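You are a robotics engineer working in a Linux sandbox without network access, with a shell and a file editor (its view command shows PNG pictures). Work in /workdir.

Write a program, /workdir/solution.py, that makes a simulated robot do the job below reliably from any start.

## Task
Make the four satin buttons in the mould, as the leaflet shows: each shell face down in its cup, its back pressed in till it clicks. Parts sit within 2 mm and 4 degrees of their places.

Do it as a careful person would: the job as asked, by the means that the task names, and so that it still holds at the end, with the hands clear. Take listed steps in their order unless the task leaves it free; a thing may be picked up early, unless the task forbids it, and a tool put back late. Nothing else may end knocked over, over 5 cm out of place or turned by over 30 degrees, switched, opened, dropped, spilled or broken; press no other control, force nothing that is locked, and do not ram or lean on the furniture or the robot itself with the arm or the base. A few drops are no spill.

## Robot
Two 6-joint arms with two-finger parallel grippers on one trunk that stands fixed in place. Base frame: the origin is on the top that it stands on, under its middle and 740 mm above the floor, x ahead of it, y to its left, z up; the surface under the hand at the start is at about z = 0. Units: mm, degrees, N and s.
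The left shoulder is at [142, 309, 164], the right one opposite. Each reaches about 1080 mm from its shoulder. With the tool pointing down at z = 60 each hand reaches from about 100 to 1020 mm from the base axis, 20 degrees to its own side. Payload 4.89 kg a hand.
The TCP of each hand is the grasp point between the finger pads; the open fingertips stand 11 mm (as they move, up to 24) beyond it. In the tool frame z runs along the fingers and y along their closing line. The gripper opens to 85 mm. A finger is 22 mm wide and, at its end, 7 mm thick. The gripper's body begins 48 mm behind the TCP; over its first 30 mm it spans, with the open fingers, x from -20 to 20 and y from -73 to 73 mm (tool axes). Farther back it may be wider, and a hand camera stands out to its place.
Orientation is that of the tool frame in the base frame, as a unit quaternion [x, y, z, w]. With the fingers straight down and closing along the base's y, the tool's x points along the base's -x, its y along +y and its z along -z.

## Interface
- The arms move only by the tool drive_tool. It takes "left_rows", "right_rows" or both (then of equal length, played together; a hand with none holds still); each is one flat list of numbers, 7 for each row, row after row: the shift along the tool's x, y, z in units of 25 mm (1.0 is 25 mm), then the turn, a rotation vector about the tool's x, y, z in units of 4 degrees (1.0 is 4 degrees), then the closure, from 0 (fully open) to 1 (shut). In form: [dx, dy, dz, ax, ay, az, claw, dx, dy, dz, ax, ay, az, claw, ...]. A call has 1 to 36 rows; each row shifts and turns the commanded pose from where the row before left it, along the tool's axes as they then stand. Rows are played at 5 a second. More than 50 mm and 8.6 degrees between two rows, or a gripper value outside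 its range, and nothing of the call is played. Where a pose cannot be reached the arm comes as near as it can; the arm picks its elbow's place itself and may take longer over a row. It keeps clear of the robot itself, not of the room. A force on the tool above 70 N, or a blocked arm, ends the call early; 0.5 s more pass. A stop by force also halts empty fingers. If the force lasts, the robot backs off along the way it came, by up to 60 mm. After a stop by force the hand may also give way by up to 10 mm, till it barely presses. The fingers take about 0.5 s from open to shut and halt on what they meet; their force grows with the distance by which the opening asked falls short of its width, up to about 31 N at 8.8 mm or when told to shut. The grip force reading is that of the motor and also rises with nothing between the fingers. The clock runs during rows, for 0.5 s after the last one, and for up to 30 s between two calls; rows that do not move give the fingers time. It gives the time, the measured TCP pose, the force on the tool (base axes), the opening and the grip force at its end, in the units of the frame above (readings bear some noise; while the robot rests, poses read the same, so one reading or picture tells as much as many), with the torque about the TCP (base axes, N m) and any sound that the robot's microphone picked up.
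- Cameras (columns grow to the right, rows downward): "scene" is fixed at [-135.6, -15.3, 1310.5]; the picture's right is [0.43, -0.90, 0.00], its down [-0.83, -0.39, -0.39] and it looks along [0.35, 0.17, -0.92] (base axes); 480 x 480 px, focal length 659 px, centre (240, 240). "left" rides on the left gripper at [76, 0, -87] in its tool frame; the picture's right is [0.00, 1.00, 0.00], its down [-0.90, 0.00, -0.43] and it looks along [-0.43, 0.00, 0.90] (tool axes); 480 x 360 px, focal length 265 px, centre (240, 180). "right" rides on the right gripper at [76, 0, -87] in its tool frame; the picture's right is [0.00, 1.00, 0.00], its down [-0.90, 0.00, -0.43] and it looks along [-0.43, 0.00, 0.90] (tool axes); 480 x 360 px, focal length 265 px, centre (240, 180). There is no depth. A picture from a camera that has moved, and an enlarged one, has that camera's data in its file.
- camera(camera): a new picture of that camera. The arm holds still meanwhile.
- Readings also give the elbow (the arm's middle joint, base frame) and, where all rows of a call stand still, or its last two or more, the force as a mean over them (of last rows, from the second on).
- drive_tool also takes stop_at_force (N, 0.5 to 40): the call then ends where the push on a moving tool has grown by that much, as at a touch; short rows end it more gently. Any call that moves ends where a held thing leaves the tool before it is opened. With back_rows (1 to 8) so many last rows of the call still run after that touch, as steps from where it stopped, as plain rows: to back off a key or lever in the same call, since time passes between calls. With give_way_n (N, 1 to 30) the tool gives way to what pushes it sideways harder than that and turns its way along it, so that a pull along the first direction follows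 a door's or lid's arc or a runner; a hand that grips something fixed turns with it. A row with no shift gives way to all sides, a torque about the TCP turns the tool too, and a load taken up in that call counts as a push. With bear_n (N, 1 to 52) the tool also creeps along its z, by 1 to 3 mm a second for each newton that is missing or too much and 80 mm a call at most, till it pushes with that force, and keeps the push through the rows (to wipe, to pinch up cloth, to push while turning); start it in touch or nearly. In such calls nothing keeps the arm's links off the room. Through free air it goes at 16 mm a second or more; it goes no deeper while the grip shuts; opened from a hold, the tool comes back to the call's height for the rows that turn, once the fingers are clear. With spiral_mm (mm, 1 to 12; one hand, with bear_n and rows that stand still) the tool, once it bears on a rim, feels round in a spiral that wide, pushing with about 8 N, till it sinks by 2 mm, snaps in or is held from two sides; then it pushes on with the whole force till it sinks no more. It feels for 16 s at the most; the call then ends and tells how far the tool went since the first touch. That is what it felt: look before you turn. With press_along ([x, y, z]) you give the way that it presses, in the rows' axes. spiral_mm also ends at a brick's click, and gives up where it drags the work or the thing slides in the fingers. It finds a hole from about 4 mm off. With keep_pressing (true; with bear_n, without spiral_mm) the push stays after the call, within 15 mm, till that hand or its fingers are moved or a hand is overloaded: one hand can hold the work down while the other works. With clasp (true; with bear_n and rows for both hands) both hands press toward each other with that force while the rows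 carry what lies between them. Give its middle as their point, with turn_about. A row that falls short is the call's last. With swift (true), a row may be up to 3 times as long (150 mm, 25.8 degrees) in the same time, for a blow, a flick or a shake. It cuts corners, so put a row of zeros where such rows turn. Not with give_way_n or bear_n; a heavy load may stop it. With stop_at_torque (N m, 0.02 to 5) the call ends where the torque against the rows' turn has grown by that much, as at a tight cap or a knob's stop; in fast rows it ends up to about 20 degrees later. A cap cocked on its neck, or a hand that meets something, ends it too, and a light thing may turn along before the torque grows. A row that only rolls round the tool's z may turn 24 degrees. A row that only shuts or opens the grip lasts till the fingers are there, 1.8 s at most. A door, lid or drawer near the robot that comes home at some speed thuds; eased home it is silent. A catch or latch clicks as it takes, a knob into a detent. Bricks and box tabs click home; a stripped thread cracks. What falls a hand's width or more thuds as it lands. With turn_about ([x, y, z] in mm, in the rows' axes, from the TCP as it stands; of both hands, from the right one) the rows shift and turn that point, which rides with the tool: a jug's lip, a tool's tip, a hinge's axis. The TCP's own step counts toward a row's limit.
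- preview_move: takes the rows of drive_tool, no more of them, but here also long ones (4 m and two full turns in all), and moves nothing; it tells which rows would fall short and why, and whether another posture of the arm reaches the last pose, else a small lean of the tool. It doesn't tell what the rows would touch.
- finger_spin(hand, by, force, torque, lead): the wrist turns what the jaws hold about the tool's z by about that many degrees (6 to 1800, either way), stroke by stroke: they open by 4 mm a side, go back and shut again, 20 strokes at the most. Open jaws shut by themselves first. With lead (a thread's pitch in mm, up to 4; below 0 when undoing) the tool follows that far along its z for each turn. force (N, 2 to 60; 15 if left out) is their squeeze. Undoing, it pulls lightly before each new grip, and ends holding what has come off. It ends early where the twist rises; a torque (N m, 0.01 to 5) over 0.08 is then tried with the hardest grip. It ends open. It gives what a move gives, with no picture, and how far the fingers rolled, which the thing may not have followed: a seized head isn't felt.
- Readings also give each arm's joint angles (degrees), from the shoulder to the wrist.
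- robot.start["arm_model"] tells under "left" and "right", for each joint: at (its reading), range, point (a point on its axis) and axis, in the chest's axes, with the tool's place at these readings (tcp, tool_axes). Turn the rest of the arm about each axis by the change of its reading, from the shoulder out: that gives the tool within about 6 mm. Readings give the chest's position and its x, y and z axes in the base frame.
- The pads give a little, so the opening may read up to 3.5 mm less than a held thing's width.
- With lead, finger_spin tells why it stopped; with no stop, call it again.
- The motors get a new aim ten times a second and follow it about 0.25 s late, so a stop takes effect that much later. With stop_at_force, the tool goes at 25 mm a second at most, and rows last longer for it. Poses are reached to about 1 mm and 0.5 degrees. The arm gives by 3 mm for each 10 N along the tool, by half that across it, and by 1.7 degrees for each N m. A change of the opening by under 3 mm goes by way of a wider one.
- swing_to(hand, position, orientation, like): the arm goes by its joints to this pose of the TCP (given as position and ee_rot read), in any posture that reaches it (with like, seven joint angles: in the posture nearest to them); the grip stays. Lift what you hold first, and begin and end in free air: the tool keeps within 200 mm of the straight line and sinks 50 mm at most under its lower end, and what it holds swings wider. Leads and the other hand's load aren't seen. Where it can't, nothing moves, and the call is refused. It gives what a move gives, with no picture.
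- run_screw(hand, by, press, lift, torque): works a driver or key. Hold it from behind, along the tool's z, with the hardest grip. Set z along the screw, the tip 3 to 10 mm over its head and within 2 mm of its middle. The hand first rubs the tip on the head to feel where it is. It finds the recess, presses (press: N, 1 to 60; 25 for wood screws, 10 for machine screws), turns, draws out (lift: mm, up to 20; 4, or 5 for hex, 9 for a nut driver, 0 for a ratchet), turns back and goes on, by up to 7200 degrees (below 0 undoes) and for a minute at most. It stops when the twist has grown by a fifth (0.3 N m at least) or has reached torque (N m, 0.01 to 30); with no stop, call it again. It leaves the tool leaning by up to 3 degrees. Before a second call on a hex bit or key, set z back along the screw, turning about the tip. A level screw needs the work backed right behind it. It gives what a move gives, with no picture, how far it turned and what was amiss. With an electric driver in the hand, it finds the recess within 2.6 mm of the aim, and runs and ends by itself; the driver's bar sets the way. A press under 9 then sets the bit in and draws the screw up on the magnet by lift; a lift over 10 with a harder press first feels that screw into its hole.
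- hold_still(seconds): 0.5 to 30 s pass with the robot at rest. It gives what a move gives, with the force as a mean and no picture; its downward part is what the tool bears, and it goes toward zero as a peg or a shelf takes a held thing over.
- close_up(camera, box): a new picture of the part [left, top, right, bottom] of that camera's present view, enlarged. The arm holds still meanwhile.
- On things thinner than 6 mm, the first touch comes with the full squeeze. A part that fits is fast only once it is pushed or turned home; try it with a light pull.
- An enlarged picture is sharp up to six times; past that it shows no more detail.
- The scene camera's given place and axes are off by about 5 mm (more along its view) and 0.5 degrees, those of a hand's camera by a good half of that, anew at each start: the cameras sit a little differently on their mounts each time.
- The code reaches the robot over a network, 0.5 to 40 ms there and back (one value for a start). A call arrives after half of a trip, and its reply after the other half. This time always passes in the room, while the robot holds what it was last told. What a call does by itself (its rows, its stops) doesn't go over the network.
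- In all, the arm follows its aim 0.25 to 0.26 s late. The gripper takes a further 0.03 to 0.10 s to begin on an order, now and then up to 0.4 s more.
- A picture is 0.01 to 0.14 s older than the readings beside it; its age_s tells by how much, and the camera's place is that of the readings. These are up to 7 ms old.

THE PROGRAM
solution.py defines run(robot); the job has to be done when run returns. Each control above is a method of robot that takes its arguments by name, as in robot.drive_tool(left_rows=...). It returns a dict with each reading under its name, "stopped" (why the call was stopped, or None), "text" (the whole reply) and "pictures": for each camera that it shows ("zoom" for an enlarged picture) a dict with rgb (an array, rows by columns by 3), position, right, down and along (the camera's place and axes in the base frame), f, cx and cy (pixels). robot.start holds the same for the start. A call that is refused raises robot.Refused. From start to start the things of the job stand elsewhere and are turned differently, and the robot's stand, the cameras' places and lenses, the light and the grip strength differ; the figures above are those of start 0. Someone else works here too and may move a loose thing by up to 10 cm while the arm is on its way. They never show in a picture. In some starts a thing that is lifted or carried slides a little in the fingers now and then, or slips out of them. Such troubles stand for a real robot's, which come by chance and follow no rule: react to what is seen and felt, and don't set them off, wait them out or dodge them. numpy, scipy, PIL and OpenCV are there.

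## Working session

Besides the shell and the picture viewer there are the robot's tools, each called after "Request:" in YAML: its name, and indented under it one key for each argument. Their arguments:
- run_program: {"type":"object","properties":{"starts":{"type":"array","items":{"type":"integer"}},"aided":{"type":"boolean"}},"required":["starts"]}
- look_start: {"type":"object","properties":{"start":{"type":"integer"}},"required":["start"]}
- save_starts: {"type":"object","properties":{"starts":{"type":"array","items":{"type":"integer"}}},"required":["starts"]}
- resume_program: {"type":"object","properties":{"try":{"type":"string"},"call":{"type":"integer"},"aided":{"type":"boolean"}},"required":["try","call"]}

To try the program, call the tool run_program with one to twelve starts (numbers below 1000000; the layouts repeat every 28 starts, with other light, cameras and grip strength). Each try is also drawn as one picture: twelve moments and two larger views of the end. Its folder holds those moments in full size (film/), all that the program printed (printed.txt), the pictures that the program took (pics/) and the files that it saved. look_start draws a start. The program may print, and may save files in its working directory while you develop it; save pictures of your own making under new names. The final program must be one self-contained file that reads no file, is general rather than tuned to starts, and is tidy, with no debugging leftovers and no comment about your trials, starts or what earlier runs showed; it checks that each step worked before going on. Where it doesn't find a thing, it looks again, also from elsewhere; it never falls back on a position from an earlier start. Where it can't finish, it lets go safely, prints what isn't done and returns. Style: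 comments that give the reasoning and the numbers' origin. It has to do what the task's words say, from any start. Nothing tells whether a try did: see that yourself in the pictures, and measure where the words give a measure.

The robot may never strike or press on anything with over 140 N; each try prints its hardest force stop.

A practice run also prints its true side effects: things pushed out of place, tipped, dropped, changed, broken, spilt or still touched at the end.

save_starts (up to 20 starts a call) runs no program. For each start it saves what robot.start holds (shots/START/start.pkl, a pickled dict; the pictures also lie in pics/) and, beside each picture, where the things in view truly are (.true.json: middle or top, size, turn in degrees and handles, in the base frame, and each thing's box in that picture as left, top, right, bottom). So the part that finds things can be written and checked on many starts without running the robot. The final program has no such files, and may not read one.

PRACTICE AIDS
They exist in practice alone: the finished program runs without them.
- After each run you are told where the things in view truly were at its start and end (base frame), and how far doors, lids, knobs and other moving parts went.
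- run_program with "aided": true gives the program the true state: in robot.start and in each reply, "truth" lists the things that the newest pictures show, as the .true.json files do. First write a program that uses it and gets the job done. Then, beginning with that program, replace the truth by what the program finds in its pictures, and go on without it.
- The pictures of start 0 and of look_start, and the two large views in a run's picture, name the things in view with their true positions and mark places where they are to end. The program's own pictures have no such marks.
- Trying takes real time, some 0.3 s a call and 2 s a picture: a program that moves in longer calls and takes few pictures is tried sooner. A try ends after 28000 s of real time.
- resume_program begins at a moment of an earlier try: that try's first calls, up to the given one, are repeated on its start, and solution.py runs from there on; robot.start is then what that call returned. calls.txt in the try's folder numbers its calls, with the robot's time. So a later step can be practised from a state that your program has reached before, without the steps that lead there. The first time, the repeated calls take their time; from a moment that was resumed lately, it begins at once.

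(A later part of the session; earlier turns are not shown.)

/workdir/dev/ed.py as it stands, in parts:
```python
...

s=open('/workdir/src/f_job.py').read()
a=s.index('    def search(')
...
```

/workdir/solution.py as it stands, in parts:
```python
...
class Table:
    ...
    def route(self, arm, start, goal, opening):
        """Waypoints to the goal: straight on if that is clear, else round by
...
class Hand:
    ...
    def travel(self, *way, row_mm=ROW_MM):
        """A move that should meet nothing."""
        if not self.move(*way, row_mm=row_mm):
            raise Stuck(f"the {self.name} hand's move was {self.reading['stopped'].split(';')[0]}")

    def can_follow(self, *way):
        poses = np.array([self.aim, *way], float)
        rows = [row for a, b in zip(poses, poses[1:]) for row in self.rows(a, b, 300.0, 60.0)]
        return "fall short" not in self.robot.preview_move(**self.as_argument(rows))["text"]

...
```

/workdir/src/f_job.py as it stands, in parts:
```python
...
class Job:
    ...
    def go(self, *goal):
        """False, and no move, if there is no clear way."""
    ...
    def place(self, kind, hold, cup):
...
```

```bash
cd /workdir; cat src/e_*.py; sed -n 1,200p src/f_*.py
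```

```text
# --- One hand ----------------------------------------------------------------

ROW_MM, ROW_DEGREES, ROWS_A_CALL = 45.0, 8.0, 36    # just within drive_tool's limits
TOUCH = 4.0     # well above the force reading's noise of about 0.5 N


class Hand:
    """An arm with its gripper and camera. It always points straight down."""

    def __init__(self, robot, name):
        self.robot, self.name, self.reading = robot, name, robot.start
        self.arm = Arm(name, robot.start["arm_model"][name], np.array(robot.start["chest position"]))
        self.opening = 85.0         # as asked; `width` is what the fingers read
        picture = robot.start["pictures"][name]
        place = [(picture["position"] - self.position) @ picture[key] for key in ("right", "down", "along")]
        self.mount, self.calibrated = np.append(place, np.zeros(3)), False
        self.grey = None
        self.clicked = False
        # The robot adds each row to the pose it was last told, so that pose is tracked.
        self.aim = np.zeros(4)
        self.aim = self.pose
        self.first_axes = self.axes

    @property
    def position(self):
        return np.array(self.reading[self.name + "_position"])

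    @property
    def axes(self):
        return Rotation.from_quat(self.reading[self.name + "_ee_rot"]).as_matrix()

    @property
    def pose(self):
        turned = bearing(-self.axes[:, 0]) - self.aim[3]
        return np.append(self.position, self.aim[3] + (turned + 180) % 360 - 180)

    @property
    def width(self):
        return self.reading[self.name + "_grip_width"]

    @property
    def holding(self):
        return self.width > self.opening + 1.8

    @property
    def push(self):
        """How hard the hand presses down."""
        return self.reading[self.name + "_wrist_force"][2]

    def rows(self, start, goal, row_mm=ROW_MM, row_degrees=ROW_DEGREES):
        span = goal - start
        count = 1 + int(max(np.linalg.norm(span[:3]) / row_mm, abs(span[3]) / row_degrees))
        step = span / count
        return [[*step[:3] @ tool_axes(start[3] + k * step[3]) / 25, 0.0, 0.0, -step[3] / 4,
                 closure_for(self.opening)] for k in range(count)]

    def as_argument(self, rows):
        return {self.name + "_rows": [float(value) for row in rows for value in row]}

    def play(self, rows, **stops):
        self.reading = self.robot.drive_tool(**self.as_argument(rows), **stops)
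        sounds = [line for line in self.reading["text"].splitlines() if line.startswith("heard")]
        self.clicked |= any("snap" in line or "click" in line for line in sounds)
        return not self.reading["stopped"]

    def move(self, *way, row_mm=ROW_MM, **stops):
        """Go through these poses. False if the robot ended the move early."""
        poses = np.array([self.aim, *way], float)
        rows = [row for a, b in zip(poses, poses[1:]) for row in self.rows(a, b, row_mm)]
        # The arm follows late and a picture is up to 0.14 s old: let it come to rest.
        rows += [[0.0] * 6 + [closure_for(self.opening)]] * 2
        # A stop can leave the hand leaning; less than a degree is the arm's own play.
        lean = Rotation.from_matrix(self.axes.T @ tool_axes(self.pose[3])).as_rotvec(degrees=True)[:2]
        if np.linalg.norm(lean) > 1.0:
            rows[0][3:5] = np.clip(lean, -2, 2) / 4
        for first in range(0, len(rows), ROWS_A_CALL):
            if not self.play(rows[first:first + ROWS_A_CALL], **stops):
                self.aim = self.pose
                return False
        # Rounding adds up over many calls, so the tracked pose is drawn toward the measured one.
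        self.aim = poses[-1].copy()
        self.aim += (self.pose - self.aim) / 4
        return True

    def travel(self, *way, row_mm=ROW_MM):
        """A move that should meet nothing."""
        if not self.move(*way, row_mm=row_mm):
            raise Stuck(f"the {self.name} hand's move was {self.reading['stopped'].split(';')[0]}")

    def can_follow(self, *way):
        poses = np.array([self.aim, *way], float)
        rows = [row for a, b in zip(poses, poses[1:]) for row in self.rows(a, b, 300.0, 60.0)]
        return "fall short" not in self.robot.preview_move(**self.as_argument(rows))["text"]

    def rise(self, z=TRAVEL_Z):
        if self.aim[2] < z - 3:
            self.travel((*self.aim[:2], z, self.aim[3]), row_mm=15.0)

    def set_opening(self, opening):
        self.opening = opening
        self.move(self.aim)

    def release(self, opening):
        """Let go bit by bit: a light part follows a finger that leaves it quickly."""
        self.play([[0.0] * 6 + [closure_for(self.width + gap)] for gap in (-4, -2, 0, 2, 4)])
        self.set_opening(opening)

    def lower(self, place, step):
        """Bring the TCP down to a place; True if it touches something first.
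        The joints' play lets one long move stray by 2 mm, so it goes in short
        steps, each of which takes back half of the miss that the readings show."""
        for _ in range(40):
            miss = place - self.position
            if miss[2] > -0.6:
                break
            shift = (*miss[:2] / 2, max(miss[2], -step), 0.0)
            if not self.move(self.aim + shift, row_mm=step + 1, stop_at_force=TOUCH) or self.push > TOUCH:
                return True
        return False

    def press(self, force):
        """Go on down till the push has grown to this force; False if it doesn't."""
        # The arm itself gives by 0.3 mm for each newton. Slow rows keep the overshoot to some 4 N.
        return not self.move(self.aim - (0, 0, 8 + 0.3 * force, 0), row_mm=1.0, stop_at_force=force)

    def view(self, picture):
        return View(picture, (self.position, self.axes, self.width), self.mount)

    def look(self):
        return self.view(self.robot.camera(camera=self.name)["pictures"][self.name])

    def outlook(self):
        """The geometry of the camera's present view, without a new picture."""
        first = self.robot.start["pictures"][self.name]
        turn = self.axes @ self.first_axes.T
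        return self.view({**first, **{key: turn @ first[key] for key in ("right", "down", "along")}})

    def look_at(self, point, radius):
        """A close-up of so many mm round a point; six times is the sharpest."""
        view = self.outlook()
        half = np.clip(radius / view.mm_per_pixel(point), 30, 179) * np.array([4 / 3, 1])
        middle = np.clip(view.pixels(point), half, view.size - half)
        box = [int(value) for value in np.concatenate([middle - half, middle + half])]
        return self.view(self.robot.close_up(camera=self.name, box=box)["pictures"]["zoom"])


# --- The job -----------------------------------------------------------------

MIDDLE = np.array([290.0, 100.0])       # of the work area
SURVEY_Z = 340.0                        # the fingertips are then 50 mm over the leaflet
PARKING = {"left": 150.0, "right": -10.0}   # bearings from their bases that leave the other arm its room
TRIES = 6                               # in a row that get no further, before giving up


class Job:
    """One hand works at a time, while the other is parked."""

    def __init__(self, robot):
        self.robot = robot
        self.hands = [Hand(robot, name) for name in ("right", "left")]
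        self.table = Table({hand.name: hand.arm for hand in self.hands})
        self.hand = None
        self.failed_yaws = []       # of the grips that came to nothing since the last good one
        self.taken_from = []        # where parts were picked up

    # Moving about.

    def swing(self, hand, place, yaw):
        """Go round the arm's base to a place, over everything."""
        base = hand.arm.base[:2]
        ends = [(np.linalg.norm(at - base), bearing(at - base), turn)
                for at, turn in ((hand.aim[:2], hand.aim[3]), (place, yaw))]
        way = [(*base + reach * unit(angle), HIGH_Z, turn) for reach, angle, turn in np.linspace(*ends, 9)]
        if not hand.move(*way):
            raise Stuck(f"the {hand.name} arm was stopped on its way")

    def park(self, hand):
        self.swing(hand, hand.arm.base[:2] + 480 * unit(PARKING[hand.name]), PARKING[hand.name])

    def withdraw(self):
        if not self.go(*MIDDLE, HIGH_Z, self.hand.arm.heading(MIDDLE)):
            raise Stuck(f"the {self.hand.name} arm has no clear way up")

    def use(self, hand):
        if hand is not self.hand:
            if self.hand:
                self.withdraw()
                self.park(self.hand)
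            self.swing(hand, MIDDLE, hand.arm.heading(MIDDLE))
            self.hand = hand
        if self.table.cups and not hand.calibrated:
            self.calibrate()

    def go(self, *goal):
        """False, and no move, if there is no clear way."""
        hand = self.hand
        way = self.table.route(hand.arm, hand.aim, np.array(goal, float), hand.opening)
        if not way or not hand.can_follow(*way):
            return False
        hand.travel(*way)
        return True

    def approach(self, hands, place, tip_z, opening, z=TRAVEL_Z):
        """Bring a hand over a place at height z, turned so that it has most room. tip_z(yaw) is
        how low its fingertips are to go there; the lower the better."""
        options = []
        for hand in hands:
            for yaw in hand.arm.yaws(place):
                tip = tip_z(yaw)
                poses = np.array([(*place[:2], tip + fingertips(opening), yaw), (*place[:2], z, yaw)])
                room = self.table.way_clearance(hand.arm, poses, opening)
                # More than 12 mm to spare isn't worth a turn, nor a little more a change of hands.
                cost = (abs(yaw - hand.aim[3]) / 100 if hand is self.hand else 8.0) - min(room, 12.0)
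                cost += 10 * sum(abs((yaw - other + 90) % 180 - 90) < 20 for other in self.failed_yaws)
                if room > 0:
                    options.append((cost + 3 * tip + self.table.crowding(place, yaw, opening, tip), hand, yaw))
        for _, hand, yaw in sorted(options, key=lambda option: option[0]):
            self.use(hand)
            if not hand.holding:
                hand.opening = opening
            if self.go(*place[:2], z, yaw):
                dbg(" approach", hand.name, round(yaw))
                return hand, yaw
        raise Stuck(f"no hand has room at {np.round(place[:2])}")

    # Looking.

    def overviews(self):
        """Pictures of the work area, taken as they are asked for. The first three, along
        the table, cover it. The others look across it, outward and then inward."""
        side = self.hand.arm.side
        poses = [(0, side * y, -90 * side) for y in (234, -6, -246)]
        poses += [(-20, -200, 0), (-20, 200, 0), (60, 200, -180 * side), (60, -200, -180 * side)]
        for x, y, yaw in poses:
            if self.go(*MIDDLE + (x, y), SURVEY_Z, yaw):
                yield self.hand.look()

    def look_down(self, place):
        """A close-up from nearly straight above, where a thing's height matters
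        little and the fingers hide nothing; None if the hand can't get there."""
        hand = self.hand
        for yaw in sorted(hand.arm.yaws(place), key=lambda yaw: abs(yaw - hand.aim[3])):
            pose = np.array([*place[:2] + 45 * unit(yaw), 110.0, yaw])
            if self.table.clearance(hand.arm, pose[None], hand.opening)[0] > 0 and self.go(*pose):
                return hand.look_at(place, 55)
        return None

    def survey(self):
        hand, table, overviews = self.hand, self.table, self.overviews()
        views = list(itertools.islice(overviews, 2))
        for view in overviews:
            views.append(view)
            hand.grey = grey_of(views)
            cups, table.leaflet = find_cups(views, hand.grey), find_leaflet(views, hand.grey)
            if cups and table.leaflet:
                table.cups = cups
                return
        raise Stuck("the mould or the leaflet was not found")

    def calibrate(self):
        hand, views = self.hand, []
        middle, heading = self.table.mould()
        ahead = hand.arm.heading(middle)
        across = ahead + (heading - ahead) % 180 - 90
        for heights in ((200.0, TRAVEL_Z), (160.0, 110.0)):
            for yaw, z in itertools.product((across, across - 180 * np.sign(across - ahead)), heights):
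                # With the fingers just past the row, the camera has all four cups.
                if self.go(*middle + 25 * unit(yaw), z, yaw):
                    views.append(hand.look())
            found = calibrate(views, self.table.cups, hand.mount)
            if found:
                hand.mount, hand.calibrated, hand.grey = found[0], True, grey_of(views)
                for cup, foot in zip(self.table.cups, found[1]):
                    cup.foot = foot
                return
        raise Stuck("the cups could not be measured")

    def search(self, thorough):
        """Note anew the parts that lie level on the mat, till none is missing. A thorough
        search also looks into faint and half-hidden spots. Returns the overviews."""
        hand, table, views = self.hand, self.table, []
        table.parts.clear()
        for view in self.overviews():
            views.append(view)
            for cup in table.cups:
                if is_empty(view, hand.grey, cup):
                    cup.holds.clear()
            for score, spot in round_spots(view, hand.grey, 0.4):
                known = any(distance(spot, part.foot) < 15 for part in table.parts)
                on_mould = table.beside_mould(view.on_plane(view.pixels(spot), BOARD_TOP + 7)) < 2
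                if known or on_mould or table.leaflet.hides(view, spot) or not is_on_mat(view, hand.grey, spot):
                    continue
                if table.missing() and (thorough or score > 0.6 and in_plain_view(view, spot)):
                    part = identify(hand.look_at(spot + 5 * UP, 35), hand.grey, spot, 10.0 if thorough else 6.0)
                    dbg("spot", thorough, round(score, 2), spot[:2], part and (part.kind.name, part.foot.round(1)), truth(hand, spot))
                    if part and part.kind in table.missing():
                        table.parts.append(part)
            if not table.missing():
                break
        return views

    def find_stray(self, kind, views):
        """A missing part that lies on the mould, askew or on another, or None."""
        hand, table = self.hand, self.table
        # A back in its shell doesn't show as a spot of its own.
        waiting = [cup for cup, wanted in table.steps_left() if wanted is kind and cup.holds]
        for cup in waiting:
            view = self.look_down(cup.seat(kind))
            foot = view and measure(view, hand.grey, kind, cup.seat(kind), 4.0)
            if foot is not None:
                return Thing(kind, foot)

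        def likely(view, spot):
            # It can only have fallen near the way that it was carried; what lies farther off is something else.
            on_way = any(to_segment(spot[:2], at[:2], table.mould()[0]) < 90 for at in self.taken_from)
            near = table.beside_mould(spot) < 90 or on_way and is_on_mat(view, hand.grey, spot)
            return near and in_plain_view(view, spot) and not table.leaflet.hides(view, spot)

        known = table.tabs() + table.all_parts()
        spots = sorted(((score, spot) for view in views for score, spot in round_spots(view, hand.grey, 0.2, known)
                        if likely(view, spot)), key=lambda spot: -spot[0])
        places = []
        for place in [spot for _, spot in spots[:12]] + [cup.foot for cup in waiting]:
            if all(distance(place, other) > 20 for other in places):
                places.append(place)

        def match(place):
            place = np.append(place[:2], 26.0 if table.beside_mould(place) < 0 else 10.0)
            view = self.look_down(place)
            found = best_match(view, hand.grey, kind, place, table.lookalikes(kind)) if view else (0.0, place)
            dbg("match", kind.name, round(found[0], 2), found[1][:2].round().tolist())
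            return found

        for score, place in map(match, places):
            if score > 0.45:
                return Thing(kind, match(place)[1])
        return None

    def take_stock(self):
        """Find all loose parts, and bring those that have strayed to where they can be taken."""
        for thorough in (False, True, True):
            views = self.search(thorough)
            stray = next(filter(None, (self.find_stray(kind, views) for kind in self.table.missing())), None)
            if stray and not self.settle(stray) and not self.retrieve(stray):
                self.draw_out(stray)
            if not self.table.missing():
```

```bash
cd /workdir; sed -n 200,460p src/f_*.py; cat dev/drops.py dev/resume.py
```

```text
            if not self.table.missing():
                return

    # Handling.

    def pick(self, kind):
        """Take a part from the mat. Returns where its foot then is, in the tool frame."""
        part = next((part for part in self.table.parts if part.kind is kind), None)
        if not part:
            raise Stuck(f"no {kind.name} was found")
        grip_z = kind.tip_height + fingertips(kind.width)
        dbg("pick", kind.name, part.foot.round(1))
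        self.table.parts.remove(part)
        hand, yaw = self.approach(self.hands, part.foot, lambda yaw: kind.tip_height, kind.width + 14)

        def locate(guess):
            seen = identify(hand.look_at(guess + 5 * UP, 35), hand.grey, guess, 7.0)
            dbg(" seen", seen and (seen.kind.name, seen.foot.round(1)), truth(hand, guess))
            if not seen or seen.kind is not kind:
                raise Stuck(f"a {kind.name} is no longer where it was")
            return seen.foot

        # The last look is from where the fingertips are just higher than any part.
        foot = locate(part.foot)
        hand.travel((*foot[:2], grip_z + 17, yaw), row_mm=10.0)
        foot = locate(foot)
        self.failed_yaws.append(yaw)
        hand.opening = kind.width + 8       # wider was for the view alone
        if hand.lower(np.append(foot[:2], grip_z), 4.0):
            self.draw_out(Thing(kind, foot))
            raise Stuck(f"the fingers met something beside a {kind.name}")
        hand.set_opening(kind.grip)
        if abs(hand.width - kind.width) > 2.5:
            hand.release(kind.width + 8)
            raise Stuck(f"the fingers missed a {kind.name}")
        self.failed_yaws.clear()
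        self.taken_from.append(foot)
        # The fingers centre it between them.
        return (foot - hand.position) @ hand.axes * (1, 0, 1)

    def place(self, kind, hold, cup):
        seat = cup.seat(kind)
        z = self.table.highest() + 8 + hold[2]
        self.hand.rise(z)
        hand, yaw = self.approach([self.hand], seat, lambda yaw: CUP_RIM, kind.width + 8, z)
        # From 12 mm up even a part that has slid in the fingers is clear of the rim.
        hand.travel((*(seat - hand.axes @ hold + 12 * UP), yaw), row_mm=8.0)
        if not hand.holding:
            raise Stuck(f"a {kind.name} slipped out of the fingers")
        held = hand.position + hand.axes @ hold
        if kind in SHELLS:
            # A shell shows well between the fingers. They hide too much of a back.
            foot = measure(hand.look_at(held + 7 * UP, 30), hand.grey, kind, held, 5.0)
            dbg(" hold", hold.round(1), "fit", foot is not None and ((foot - held) @ hand.axes).round(1), "w", hand.width, held_truth(hand, kind, hold))
            hold = hold if foot is None else (foot - hand.position) @ hand.axes
        else: hand.look_at(held + 7 * UP, 30); dbg(" hold", hold.round(1), "w", hand.width, held_truth(hand, kind, hold))

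        target = seat - hand.axes @ hold
        hand.clicked = False
        hand.lower(target - 2 * UP, 2.0)
        dbg(" down", (hand.position - target).round(1), hand.clicked, hand.width)
        if hand.holding and not hand.clicked:
            # A shell is 4 mm from home when the fingertips reach the rim. A back
            # that has missed the shell's mouth rests on its rim, also 4 mm up.
            short = hand.position[2] - target[2]
            if not -1.5 < short < (7.0 if kind in SHELLS else 3.3):
                cup.holds.clear()       # what is in the cup has to be looked at anew
                raise Stuck(f"a {kind.name} did not go into its place")
        if hand.holding and kind in BACKS:
            hand.press(kind.press_force)
            dbg(" pressed", (hand.position - target).round(1), hand.clicked)
        hand.release(kind.width + 8)

        self.press_flat(Thing(kind, seat), seat, yaw)
        if kind in BACKS and not hand.clicked:
            raise Stuck(f"a {kind.name} did not click")
        cup.holds.append(kind)

    def press_flat(self, part, seat, yaw):
        """A part may rest askew in its place; the fingertips on its top set it
        level. The height at which they end, good to 0.3 mm, tells that it is home."""
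        hand, kind = self.hand, part.kind
        home = seat + (kind.press_height + fingertips(kind.press_opening)) * UP
        hand.travel((*part.foot[:2], home[2] + 6, yaw), row_mm=10.0)
        hand.set_opening(kind.press_opening)
        if hand.holding:
            raise Stuck(f"a {kind.name} clings to the fingers")
        if hand.lower(np.append(part.foot[:2], home[2]), 2.0):
            # An edge that rests on the rim has to slide off it, and the pads draw it along.
            hand.move(hand.aim + (*(seat - part.foot)[:2], -1, 0), row_mm=1.0, stop_at_force=kind.press_force)
        flat = False
        for _ in range(3):
            if flat or hand.position[2] > home[2] + 4.5:    # higher up they would press on something else
                break
            hand.press(kind.press_force)
            dbg(" flat", kind.name, round(hand.position[2] - home[2], 1), hand.clicked, hand.push)
            flat = abs(hand.position[2] - home[2]) < 0.6
        if hand.holding:
            hand.release(hand.width + 8)
        hand.rise()
        foot = measure(hand.look_at(seat + 7 * UP, 35), hand.grey, kind, seat, 3.0)
        dbg(" placed", foot is not None and (foot - seat)[:2].round(1), truth(hand, seat))
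        if not flat or foot is None:
            raise Stuck(f"a {kind.name} does not lie flat in its place")

    def settle(self, stray):
        """Press a part home if it has fallen into a cup that waits for it. True if that worked."""
        for cup, kind in self.table.steps_left():
            if kind is stray.kind and distance(cup.foot, stray.foot) < 7:
                dbg("settle", kind.name, stray.foot.round(1), truth(self.hand, stray.foot))
                seat = cup.seat(kind)
                _, yaw = self.approach(self.hands, seat, lambda yaw: CUP_RIM, kind.press_opening)
                try:
                    self.press_flat(stray, seat, yaw)
                except Stuck as trouble:
                    print("Trouble:", trouble)
                    self.free_hand()
                    return False
                cup.holds.append(kind)
                return True
        return False

    def retrieve(self, stray):
        """Take hold of a part however it lies, and lay it on the mat. True if that worked."""
        place, opening = self.bare_place(stray.foot), 2 * stray.kind.radius + 14

        def lowest(yaw):
            # The fingers must close over the cups, which are fixed, and over what they hold.
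            return self.table.height_under(stray, yaw, opening) + 0.5

        dbg("retrieve", stray.kind.name, stray.foot.round(1), truth(self.hand, stray.foot))
        hand, yaw = self.approach(self.hands, stray.foot, lowest, opening)
        if hand.lower(np.append(stray.foot[:2], lowest(yaw) + fingertips(0.0)), 4.0):
            # The fingertips come forward as they close.
            hand.travel(hand.aim + (0, 0, fingertips(0.0) - fingertips(opening), 0))
        self.failed_yaws.append(yaw)
        # Gently first: a hard squeeze turns a leaning shell on its edge.
        hand.set_opening(stray.kind.grip)
        if not hand.holding:
            hand.set_opening(0.0)
        dbg(" gripped", hand.width, round(hand.position[2] - fingertips(hand.width), 1))
        if not hand.holding or not hand.move(hand.aim + (0, 0, 8, 0), row_mm=2.0, stop_at_force=8.0):
            hand.release(opening)
            return False
        self.failed_yaws.clear()
        hand.rise()
        self.set_down(place)
        return True

    def draw_out(self, part):
        """Where the fingers can't get round a part, they press on it, shut, and draw it into the open."""
        self.hand.rise()
        if any(distance(part.foot, cup.foot) < 8 for cup in self.table.cups):
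            return
        dbg("draw", part.kind.name, part.foot.round(1), truth(self.hand, part.foot))
        hand, _ = self.approach(self.hands, part.foot, lambda yaw: 7.0, 0.0)
        if hand.lower(np.append(part.foot[:2], fingertips(0.0) + 2), 3.0):
            start = hand.aim - (0, 0, 2, 0)     # which makes a push of about 7 N
            ends = start + 35 * np.pad(SPOKES[::3], ((0, 0), (0, 1)))
            ends = ends[self.table.clearance(hand.arm, ends, 0.0) > 0]
            end = min(ends, default=start, key=lambda end: sum(
                self.table.crowding(point, 0.0, 0.0, 0.0) for point in np.linspace(start, end, 4)[:, :3]))
            hand.move(start, end, row_mm=4.0, stop_at_force=20.0)
        hand.rise()
        hand.look(); dbg(" drawn", hand.position.round(), truth(hand, hand.position, 50))

    def bare_place(self, near):
        """A bare patch of mat beside the mould."""
        hand, table = self.hand, self.table
        middle, heading = table.mould()
        places = [np.append(middle + along * unit(heading) + aside * unit(heading + 90), 0.0)
                  for along in range(-120, 121, 40) for aside in (-130, -85, 85, 130)]
        for place in sorted(places, key=lambda place: distance(place, near)):
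            if table.leaflet.gap(place) > 90 and all(distance(place, part.foot) > 55 for part in table.parts):
                view = self.look_down(place)
                if view and is_bare(view, hand.grey, place):
                    return place
        raise Stuck("there is no room to set a part down")

    def set_down(self, place):
        floor = fingertips(0.0) + 1.0
        hand, yaw = self.approach([self.hand], place, lambda yaw: 1.0, self.hand.width + 12)
        for _ in range(3):
            hand.lower(np.append(place[:2], floor), 4.0)
            hand.release(hand.width + 12)
            # Shutting the fingers over it shakes off what clings to them, or shows it.
            hand.travel((*place[:2], floor + 22, yaw), row_mm=10.0)
            hand.set_opening(0.0)
            if not hand.holding:
                break
        hand.rise()
        hand.look(); dbg(" set down", place, truth(hand, place, 40))

    def free_hand(self):
        self.hand.rise()
        if self.hand.holding:
            self.set_down(self.bare_place(self.hand.aim))

    # The whole of it.

    def inspect(self):
        """Work on one cup may have stirred the next, so each button is felt and looked at once more."""
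        for cup in self.table.cups:
            kind = cup.holds.pop()
            if not self.settle(Thing(kind, cup.seat(kind))):
                raise Stuck("a button does not sit in its cup")

    def attempt(self):
        """Do what is left of the job."""
        if self.hand:
            self.free_hand()
        else:
            for hand in self.hands:
                hand.travel((*hand.aim[:2], HIGH_Z, hand.aim[3]))
            self.park(self.hands[1])
            self.use(self.hands[0])
        if not self.table.cups:
            self.survey()
        if not self.hand.calibrated:
            self.calibrate()
        self.take_stock()
        for cup, kind in self.table.steps_left():
            self.place(kind, self.pick(kind), cup)
        self.inspect()

    def work(self):
        """Returns what kept the job from being done, or None."""
        tries, fewest_left = 0, np.inf
        while True:
            try:
                return self.attempt()
            except (Stuck, self.robot.Refused) as trouble:
                print("Trouble:", trouble)
                self.hand.look(); dbg("TROUBLE", trouble, self.hand.pose.round(1), self.hand.width, [t for t in truth(self.hand, self.hand.position, 200) if t[2] or t[1][2] > 8])
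                left = len(self.table.steps_left()) if self.table.cups else np.inf
                tries, fewest_left = 1 if left < fewest_left else tries + 1, min(left, fewest_left)
                if tries >= TRIES:
                    return trouble

    def leave(self):
        try:
            self.free_hand()
            self.withdraw()
        except (Stuck, self.robot.Refused) as trouble:
            print("Could not withdraw:", trouble)


def run(robot):
    job = Job(robot)
    trouble = job.work()
    if job.hand:
        job.leave()
    if trouble:
        left = [kind.name for _, kind in job.table.steps_left()]
        print(f"Not done, because {trouble}. Still to go in: {', '.join(left) or 'not known'}.")
    else:
        print("Four buttons are made.")




import random
RNG = random.Random()
plain_place = Job.place
DROPPED = set()


def dropping_place(self, kind, hold, cup):
    if (kind, id(cup)) not in DROPPED or RNG.random() < DROP_AGAIN:
        DROPPED.add((kind, id(cup)))
        hand = self.hand
        hand.rise(self.table.highest() + 8 + hold[2])
        goal = np.array([*cup.foot[:2], hand.aim[2], hand.aim[3]])
        mode = RNG.choice(["path", "path", "path", "over"])
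        rows = hand.rows(hand.aim, goal)
        n = len(rows)
        rows += [[0.0] * 6 + [closure_for(hand.opening)]] * 3
        k = RNG.randrange(max(n - 3, 0), n + 1) if mode == "path" else 99
        for row in range(k, len(rows)):
            rows[row] = rows[row][:6] + [closure_for(kind.width + 1)]
        hand.play(rows); hand.aim = goal
        hand.set_opening(kind.width + 2); hand.set_opening(kind.width + 6); hand.move(hand.aim + (0, 0, 45, 0)); hand.set_opening(kind.grip)
        hand.look()
        placed = [p for p in self.table.all_parts() if p.kind is kind]
        ts = [t for t in LAST.get("truth") or [] if t["name"].startswith(kind.name[:5]) and t["name"].endswith(kind.name[-4:])
              and all(distance(t["centre"], p.foot) > 6 or t["centre"][2] > p.foot[2] + 10 for p in placed)]
        dbg("DROP", kind.name, mode, [((np.array(t["centre"]) - (*cup.foot[:2], 0)).round().tolist(), t["tilt"]) for t in ts])
        raise Stuck("drop")
    plain_place(self, kind, hold, cup)


DROP_AGAIN = 0.25
Job.place = dropping_place


HOLDS = 1
spy_run = run
plain_survey = Job.survey


def held_survey(self):
    import re
    hand, table = self.hand, self.table
    line = [l for l in open("/workdir/runs/" + FROM + "/log.txt") if "calibrated" in l][0]
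    hand.mount = np.array([float(x) for x in line[line.index("[", 3) + 1:line.index("]", 6)].split()])
    table.cups = [Thing(k, np.append(c, BOARD_TOP)) for k, c in zip((LARGE_CUP, LARGE_CUP, SMALL_CUP, SMALL_CUP), eval(line[line.index("[["):]))]
    views = list(itertools.islice(self.overviews(), 3))
    hand.grey, hand.calibrated = grey_of(views), True
    table.leaflet = find_leaflet(views, hand.grey)
    for cup in table.cups:
        cup.holds[:] = [SHELL_FOR[cup.kind]][:HOLDS]


FROM = "034_start100"
Job.survey = held_survey


def run(robot):
    import pickle
    st = pickle.load(open("/workdir/shots/0/start.pkl", "rb"))
    now = robot.hold_still(seconds=0.5)
    pics = {k: robot.camera(camera=k)["pictures"][k] for k in ("left", "right")}

    class R:
        start, Refused = {**st, **now, "pictures": pics}, robot.Refused
        def __getattr__(self, name): return getattr(robot, name)
    spy_run(R())
```

```bash
cd /workdir; python3 - <<'E'
p='src/f_job.py'; s=open(p).read()
old='''    def go(self, *goal):
        """False, and no move, if there is no clear way."""
        hand = self.hand
        way = self.table.route(hand.arm, hand.aim, np.array(goal, float), hand.opening)
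        if not way or not hand.can_follow(*way):
            return False
        hand.travel(*way)
        return True
'''
new='''    def go(self, *goal, opening=None):
        """Move the working hand; its fingers, if empty, take up a new opening
        on the way. False, and no move, if there is no clear way."""
        hand = self.hand
        if opening is None or hand.holding:
            opening = hand.opening
        way = self.table.route(hand.arm, hand.aim, np.array(goal, float), max(opening, hand.width))
        if not way or not hand.can_follow(*way):
            return False
        hand.opening = opening
        hand.travel(*way)
        return True
'''
assert old in s; s=s.replace(old,new)
old='''            if not hand.holding:
                hand.opening = opening
            if self.go(*place[:2], z, yaw):
'''
new='''            if self.go(*place[:2], z, yaw, opening=opening):
'''
assert old in s; s=s.replace(old,new)
# the route is planned for the opening with which the hand arrives
s=s.replace("np.array(goal, float), max(opening, hand.width))","np.array(goal, float), opening)")
open(p,'w').write(s)
E
cat src/[a-f]_*.py dev/debug.py dev/drops.py > solution.py; python3 -c "import solution"
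```

```text
(no output)
```

Request:
run_program:
  starts: [111,112,113,114,115,116]
  aided: true

```text
start 111: the program ran to its end; ended at 1912 s after 2375 calls; force stops 0; side effects: none; picture: runs/040_start111/film.png
truly, at the start (base frame, mm): large satin button shell middle [406.0, 290.0, 6.0], turned -3.0 degrees; large satin button shell middle [106.0, 63.0, 6.0], turned 34.0 degrees; small satin button shell middle [409.0, 55.0, 6.0], turned 16.0 degrees; small satin button shell middle [257.0, 244.0, 6.0], turned 84.0 degrees; large button back middle [108.0, -65.0, 7.0], turned -27.0 degrees; large button back middle [141.0, 129.0, 7.0], turned 176.0 degrees; small button back middle [230.0, 142.0, 7.0], turned -157.0 degrees; leaflet middle [553.0, 52.0, 133.0], turned -88.0 degrees; gold cuff button middle [595.0, 585.0, 6.0], turned 90.0 degrees; black ostrich plume middle [526.0, 622.0, 6.0], turned 179.0 degrees; black ostrich plume middle [448.0, 622.0, 6.0], turned -178.0 degrees; cloth weight middle [480.0, -365.0, 15.0], turned 90.0 degrees; white ostrich plume middle [378.0, 622.0, 6.0], turned 177.0 degrees; collar template middle [315.0, -350.0, 11.0], turned 2.0 degrees
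truly, at the end (base frame, mm): large satin button shell middle [310.0, 96.0, 24.0], turned -7.0 degrees; large satin button shell middle [310.0, 160.0, 24.0], turned 34.0 degrees; small satin button shell middle [178.0, 74.0, 6.0], turned 149.0 degrees; small satin button shell middle [310.0, 38.0, 24.0], turned 31.0 degrees; large button back middle [108.0, -65.0, 7.0], turned -27.0 degrees; large button back middle [141.0, 129.0, 7.0], turned 176.0 degrees; small button back middle [390.0, -55.0, 7.0], turned 137.0 degrees; small button back middle [230.0, 142.0, 7.0], turned -157.0 degrees; leaflet middle [553.0, 52.0, 133.0], turned -88.0 degrees
Trouble: drop
Trouble: drop
Trouble: drop
Trouble: drop
Trouble: drop
Trouble: no small shell was found
Trouble: no small shell was found
Trouble: no small shell was found
Trouble: no small shell was found
Trouble: no small shell was found
Trouble: no small shell was found
Not done, because no small shell was found. Still to go in: small shell, large back, large back, small back, small back.

start 112: the program ran to its end; ended at 767 s after 830 calls; force stops 0; side effects: none; picture: runs/040_start112/film.png
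truly, at the start (base frame, mm): large satin button shell middle [95.0, 177.0, 6.0], turned -109.0 degrees; large satin button shell middle [163.0, 323.0, 6.0], turned 40.0 degrees; small satin button shell middle [225.0, -16.0, 6.0], turned -20.0 degrees; small satin button shell middle [366.0, 242.0, 6.0], turned -96.0 degrees; large button back middle [161.0, 54.0, 7.0], turned -24.0 degrees; large button back middle [354.0, 349.0, 7.0], turned -138.0 degrees; small button back middle [228.0, 164.0, 7.0], turned -77.0 degrees; small button back middle [237.0, 39.0, 7.0], turned -41.0 degrees; leaflet middle [522.0, 208.0, 133.0], turned -93.0 degrees; black ostrich plume middle [448.0, 672.0, 6.0], turned -178.0 degrees; black ostrich plume middle [526.0, 672.0, 6.0], turned 179.0 degrees; gold cuff button middle [595.0, 635.0, 6.0], turned 90.0 degrees; white ostrich plume middle [378.0, 672.0, 6.0], turned 177.0 degrees; flap template middle [300.0, -195.0, 11.0], turned -178.0 degrees
truly, at the end (base frame, mm): large satin button shell middle [310.0, 146.0, 24.0], turned -110.0 degrees; large satin button shell middle [310.0, 210.0, 24.0], turned 46.0 degrees; small satin button shell middle [310.0, 88.0, 24.0], turned -20.0 degrees; small satin button shell middle [310.0, 34.0, 24.0], turned -105.0 degrees; large button back middle [310.0, 210.0, 32.0], turned -22.0 degrees; large button back middle [310.0, 146.0, 32.0], turned -134.0 degrees; small button back middle [310.0, 88.0, 32.0], turned -69.0 degrees; small button back middle [310.0, 34.0, 32.0], turned -40.0 degrees; leaflet middle [522.0, 208.0, 133.0], turned -93.0 degrees
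Trouble: drop
Trouble: drop
Trouble: drop
Trouble: drop
Trouble: drop
Trouble: drop
Trouble: drop
Trouble: drop
Trouble: drop
Four buttons are made.

start 113: the program ran to its end; ended at 765 s after 829 calls; force stops 0; side effects: none; picture: runs/040_start113/film.png
truly, at the start (base frame, mm): large satin button shell middle [220.0, 292.0, 6.0], turned 165.0 degrees; large satin button shell middle [148.0, 165.0, 6.0], turned -71.0 degrees; small satin button shell middle [393.0, 445.0, 6.0], turned 39.0 degrees; small satin button shell middle [195.0, 61.0, 6.0], turned -66.0 degrees; large button back middle [215.0, -50.0, 7.0], turned -76.0 degrees; large button back middle [399.0, 108.0, 7.0], turned 125.0 degrees; small button back middle [347.0, -42.0, 7.0], turned -129.0 degrees; small button back middle [342.0, -108.0, 7.0], turned -151.0 degrees; leaflet middle [544.0, 67.0, 133.0], turned -92.0 degrees; gold cuff button middle [595.0, 635.0, 6.0], turned 90.0 degrees; black ostrich plume middle [526.0, 672.0, 6.0], turned 179.0 degrees; black ostrich plume middle [448.0, 672.0, 6.0], turned -178.0 degrees; white ostrich plume middle [378.0, 672.0, 6.0], turned 177.0 degrees; flap template middle [300.0, -195.0, 11.0], turned -178.0 degrees; leaflet middle [691.0, 930.0, 149.0], turned -90.0 degrees
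truly, at the end (base frame, mm): large satin button shell middle [310.0, 146.0, 24.0], turned 155.0 degrees; large satin button shell middle [310.0, 210.0, 24.0], turned -94.0 degrees; small satin button shell middle [310.0, 34.0, 24.0], turned 34.0 degrees; small satin button shell middle [310.0, 88.0, 24.0], turned -64.0 degrees; large button back middle [310.0, 146.0, 32.0], turned -76.0 degrees; large button back middle [310.0, 210.0, 32.0], turned 126.0 degrees; small button back middle [310.0, 34.0, 32.0], turned -136.0 degrees; small button back middle [310.0, 88.0, 32.0], turned -144.0 degrees; leaflet middle [624.0, -585.0, 133.0], turned -90.0 degrees; cloth weight middle [480.0, -540.0, 15.0], turned 90.0 degrees; cloth weight middle [480.0, -465.0, 15.0], turned 90.0 degrees; leaflet middle [544.0, 67.0, 133.0], turned -92.0 degrees; cloth weight middle [480.0, -390.0, 15.0], turned 90.0 degrees; cloth weight middle [480.0, -315.0, 15.0], turned 90.0 degrees
Trouble: drop
Trouble: drop
Trouble: drop
Trouble: drop
Trouble: drop
Trouble: drop
Trouble: drop
Trouble: drop
Trouble: drop
Trouble: drop
Four buttons are made.

start 114: the program ran to its end; ended at 571 s after 638 calls; force stops 0; side effects: none; picture: runs/040_start114/film.png
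truly, at the start (base frame, mm): large satin button shell middle [180.0, 139.0, 6.0], turned 28.0 degrees; large satin button shell middle [386.0, -130.0, 6.0], turned 169.0 degrees; small satin button shell middle [371.0, 70.0, 6.0], turned -4.0 degrees; small satin button shell middle [407.0, 358.0, 6.0], turned 36.0 degrees; large button back middle [326.0, -140.0, 7.0], turned -159.0 degrees; large button back middle [375.0, 3.0, 7.0], turned 162.0 degrees; small button back middle [302.0, 245.0, 7.0], turned -62.0 degrees; leaflet middle [547.0, 106.0, 133.0], turned -93.0 degrees; cloth weight middle [480.0, -365.0, 15.0], turned 90.0 degrees; gold cuff button middle [595.0, 585.0, 6.0], turned 90.0 degrees; flap template middle [300.0, -245.0, 11.0], turned -178.0 degrees; black ostrich plume middle [526.0, 622.0, 6.0], turned 179.0 degrees; cloth weight middle [480.0, -440.0, 15.0], turned 90.0 degrees; collar template middle [315.0, -350.0, 11.0], turned 2.0 degrees; black ostrich plume middle [448.0, 622.0, 6.0], turned -178.0 degrees; white ostrich plume middle [378.0, 622.0, 6.0], turned 177.0 degrees
truly, at the end (base frame, mm): large satin button shell middle [310.0, 96.0, 24.0], turned 25.0 degrees; large satin button shell middle [310.0, 160.0, 24.0], turned 169.0 degrees; small satin button shell middle [310.0, 38.0, 24.0], turned 0.0 degrees; small satin button shell middle [310.0, -16.0, 24.0], turned 36.0 degrees; large button back middle [310.0, 160.0, 32.0], turned -161.0 degrees; large button back middle [310.0, 96.0, 32.0], turned 167.0 degrees; small button back middle [310.0, 38.0, 32.0], turned 79.0 degrees; small button back middle [276.0, 19.0, 23.0], turned 101.0 degrees; leaflet middle [547.0, 106.0, 133.0], turned -93.0 degrees
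Trouble: drop
Trouble: a large shell is no longer where it was
Trouble: drop
Trouble: drop
Trouble: drop
Trouble: drop
Trouble: drop
Trouble: drop
Trouble: drop
Trouble: drop
Trouble: a small back is no longer where it was
Trouble: a small back is no longer where it was
Trouble: a small back is no longer where it was
Trouble: a small back is no longer where it was
Not done, because a small back is no longer where it was. Still to go in: small back.

start 115: the program ran to its end; ended at 674 s after 796 calls; force stops 0; side effects: none; picture: runs/040_start115/film.png
truly, at the start (base frame, mm): large satin button shell middle [146.0, 91.0, 6.0], turned -70.0 degrees; large satin button shell middle [229.0, -108.0, 6.0], turned 34.0 degrees; small satin button shell middle [247.0, 196.0, 6.0], turned 39.0 degrees; small satin button shell middle [102.0, -8.0, 6.0], turned -84.0 degrees; large button back middle [436.0, -182.0, 7.0], turned 5.0 degrees; large button back middle [376.0, 39.0, 7.0], turned -136.0 degrees; small button back middle [388.0, -103.0, 7.0], turned 134.0 degrees; small button back middle [275.0, 284.0, 7.0], turned -175.0 degrees; leaflet middle [562.0, 135.0, 133.0], turned -79.0 degrees; cloth weight middle [480.0, -365.0, 15.0], turned 90.0 degrees; flap template middle [300.0, -245.0, 11.0], turned -178.0 degrees; cloth weight middle [480.0, -440.0, 15.0], turned 90.0 degrees; collar template middle [315.0, -350.0, 11.0], turned 2.0 degrees; cloth weight middle [480.0, -515.0, 15.0], turned 90.0 degrees
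truly, at the end (base frame, mm): large satin button shell middle [310.0, 160.0, 24.0], turned -68.0 degrees; large satin button shell middle [310.0, 96.0, 24.0], turned -1.0 degrees; small satin button shell middle [310.0, -16.0, 24.0], turned 50.0 degrees; small satin button shell middle [310.0, 38.0, 24.0], turned -84.0 degrees; large button back middle [310.0, 160.0, 32.0], turned 38.0 degrees; large button back middle [399.0, 143.0, 7.0], turned -13.0 degrees; small button back middle [388.0, -103.0, 7.0], turned 134.0 degrees; small button back middle [275.0, 284.0, 7.0], turned -175.0 degrees; leaflet middle [562.0, 135.0, 133.0], turned -79.0 degrees
Trouble: drop
Trouble: drop
Trouble: drop
Trouble: drop
Trouble: drop
Trouble: drop
Trouble: drop
Trouble: a large back is no longer where it was
Trouble: a large back is no longer where it was
Trouble: a large back is no longer where it was
Trouble: a large back is no longer where it was
Trouble: a large back is no longer where it was
Trouble: a large back is no longer where it was
Not done, because a large back is no longer where it was. Still to go in: large back, small back, small back.

start 116: the program ran to its end; ended at 253 s after 316 calls; force stops 0; side effects: none; picture: runs/040_start116/film.png
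truly, at the start (base frame, mm): large satin button shell middle [256.0, 276.0, 6.0], turned 40.0 degrees; large satin button shell middle [119.0, 146.0, 6.0], turned 164.0 degrees; small satin button shell middle [71.0, 211.0, 6.0], turned -121.0 degrees; small satin button shell middle [265.0, -138.0, 6.0], turned -159.0 degrees; large button back middle [126.0, 21.0, 7.0], turned 88.0 degrees; large button back middle [389.0, 294.0, 7.0], turned -58.0 degrees; small button back middle [393.0, -106.0, 7.0], turned 173.0 degrees; small button back middle [226.0, -59.0, 7.0], turned 130.0 degrees; leaflet middle [545.0, -21.0, 133.0], turned -90.0 degrees; gold cuff button middle [595.0, 585.0, 6.0], turned 90.0 degrees; black ostrich plume middle [526.0, 622.0, 6.0], turned 179.0 degrees; black ostrich plume middle [448.0, 622.0, 6.0], turned -178.0 degrees; leaflet middle [691.0, 880.0, 149.0], turned -90.0 degrees; flap template middle [300.0, -245.0, 11.0], turned -178.0 degrees
truly, at the end (base frame, mm): large satin button shell middle [310.0, 160.0, 24.0], turned 41.0 degrees; large satin button shell middle [310.0, 96.0, 24.0], turned 166.0 degrees; small satin button shell middle [71.0, 211.0, 6.0], turned -121.0 degrees; small satin button shell middle [278.0, -58.0, 10.0], turned -166.0 degrees; large button back middle [126.0, 21.0, 7.0], turned 88.0 degrees; large button back middle [389.0, 294.0, 7.0], turned -58.0 degrees; small button back middle [393.0, -106.0, 7.0], turned 173.0 degrees; small button back middle [226.0, -59.0, 7.0], turned 130.0 degrees; leaflet middle [545.0, -21.0, 133.0], turned -90.0 degrees
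Trouble: drop
Trouble: drop
Trouble: drop
Trouble: drop
Trouble: a small shell is no longer where it was
Trouble: a small shell is no longer where it was
Trouble: a small shell is no longer where it was
Trouble: a small shell is no longer where it was
Not done, because a small shell is no longer where it was. Still to go in: small shell, small shell, large back, large back, small back, small back.
```

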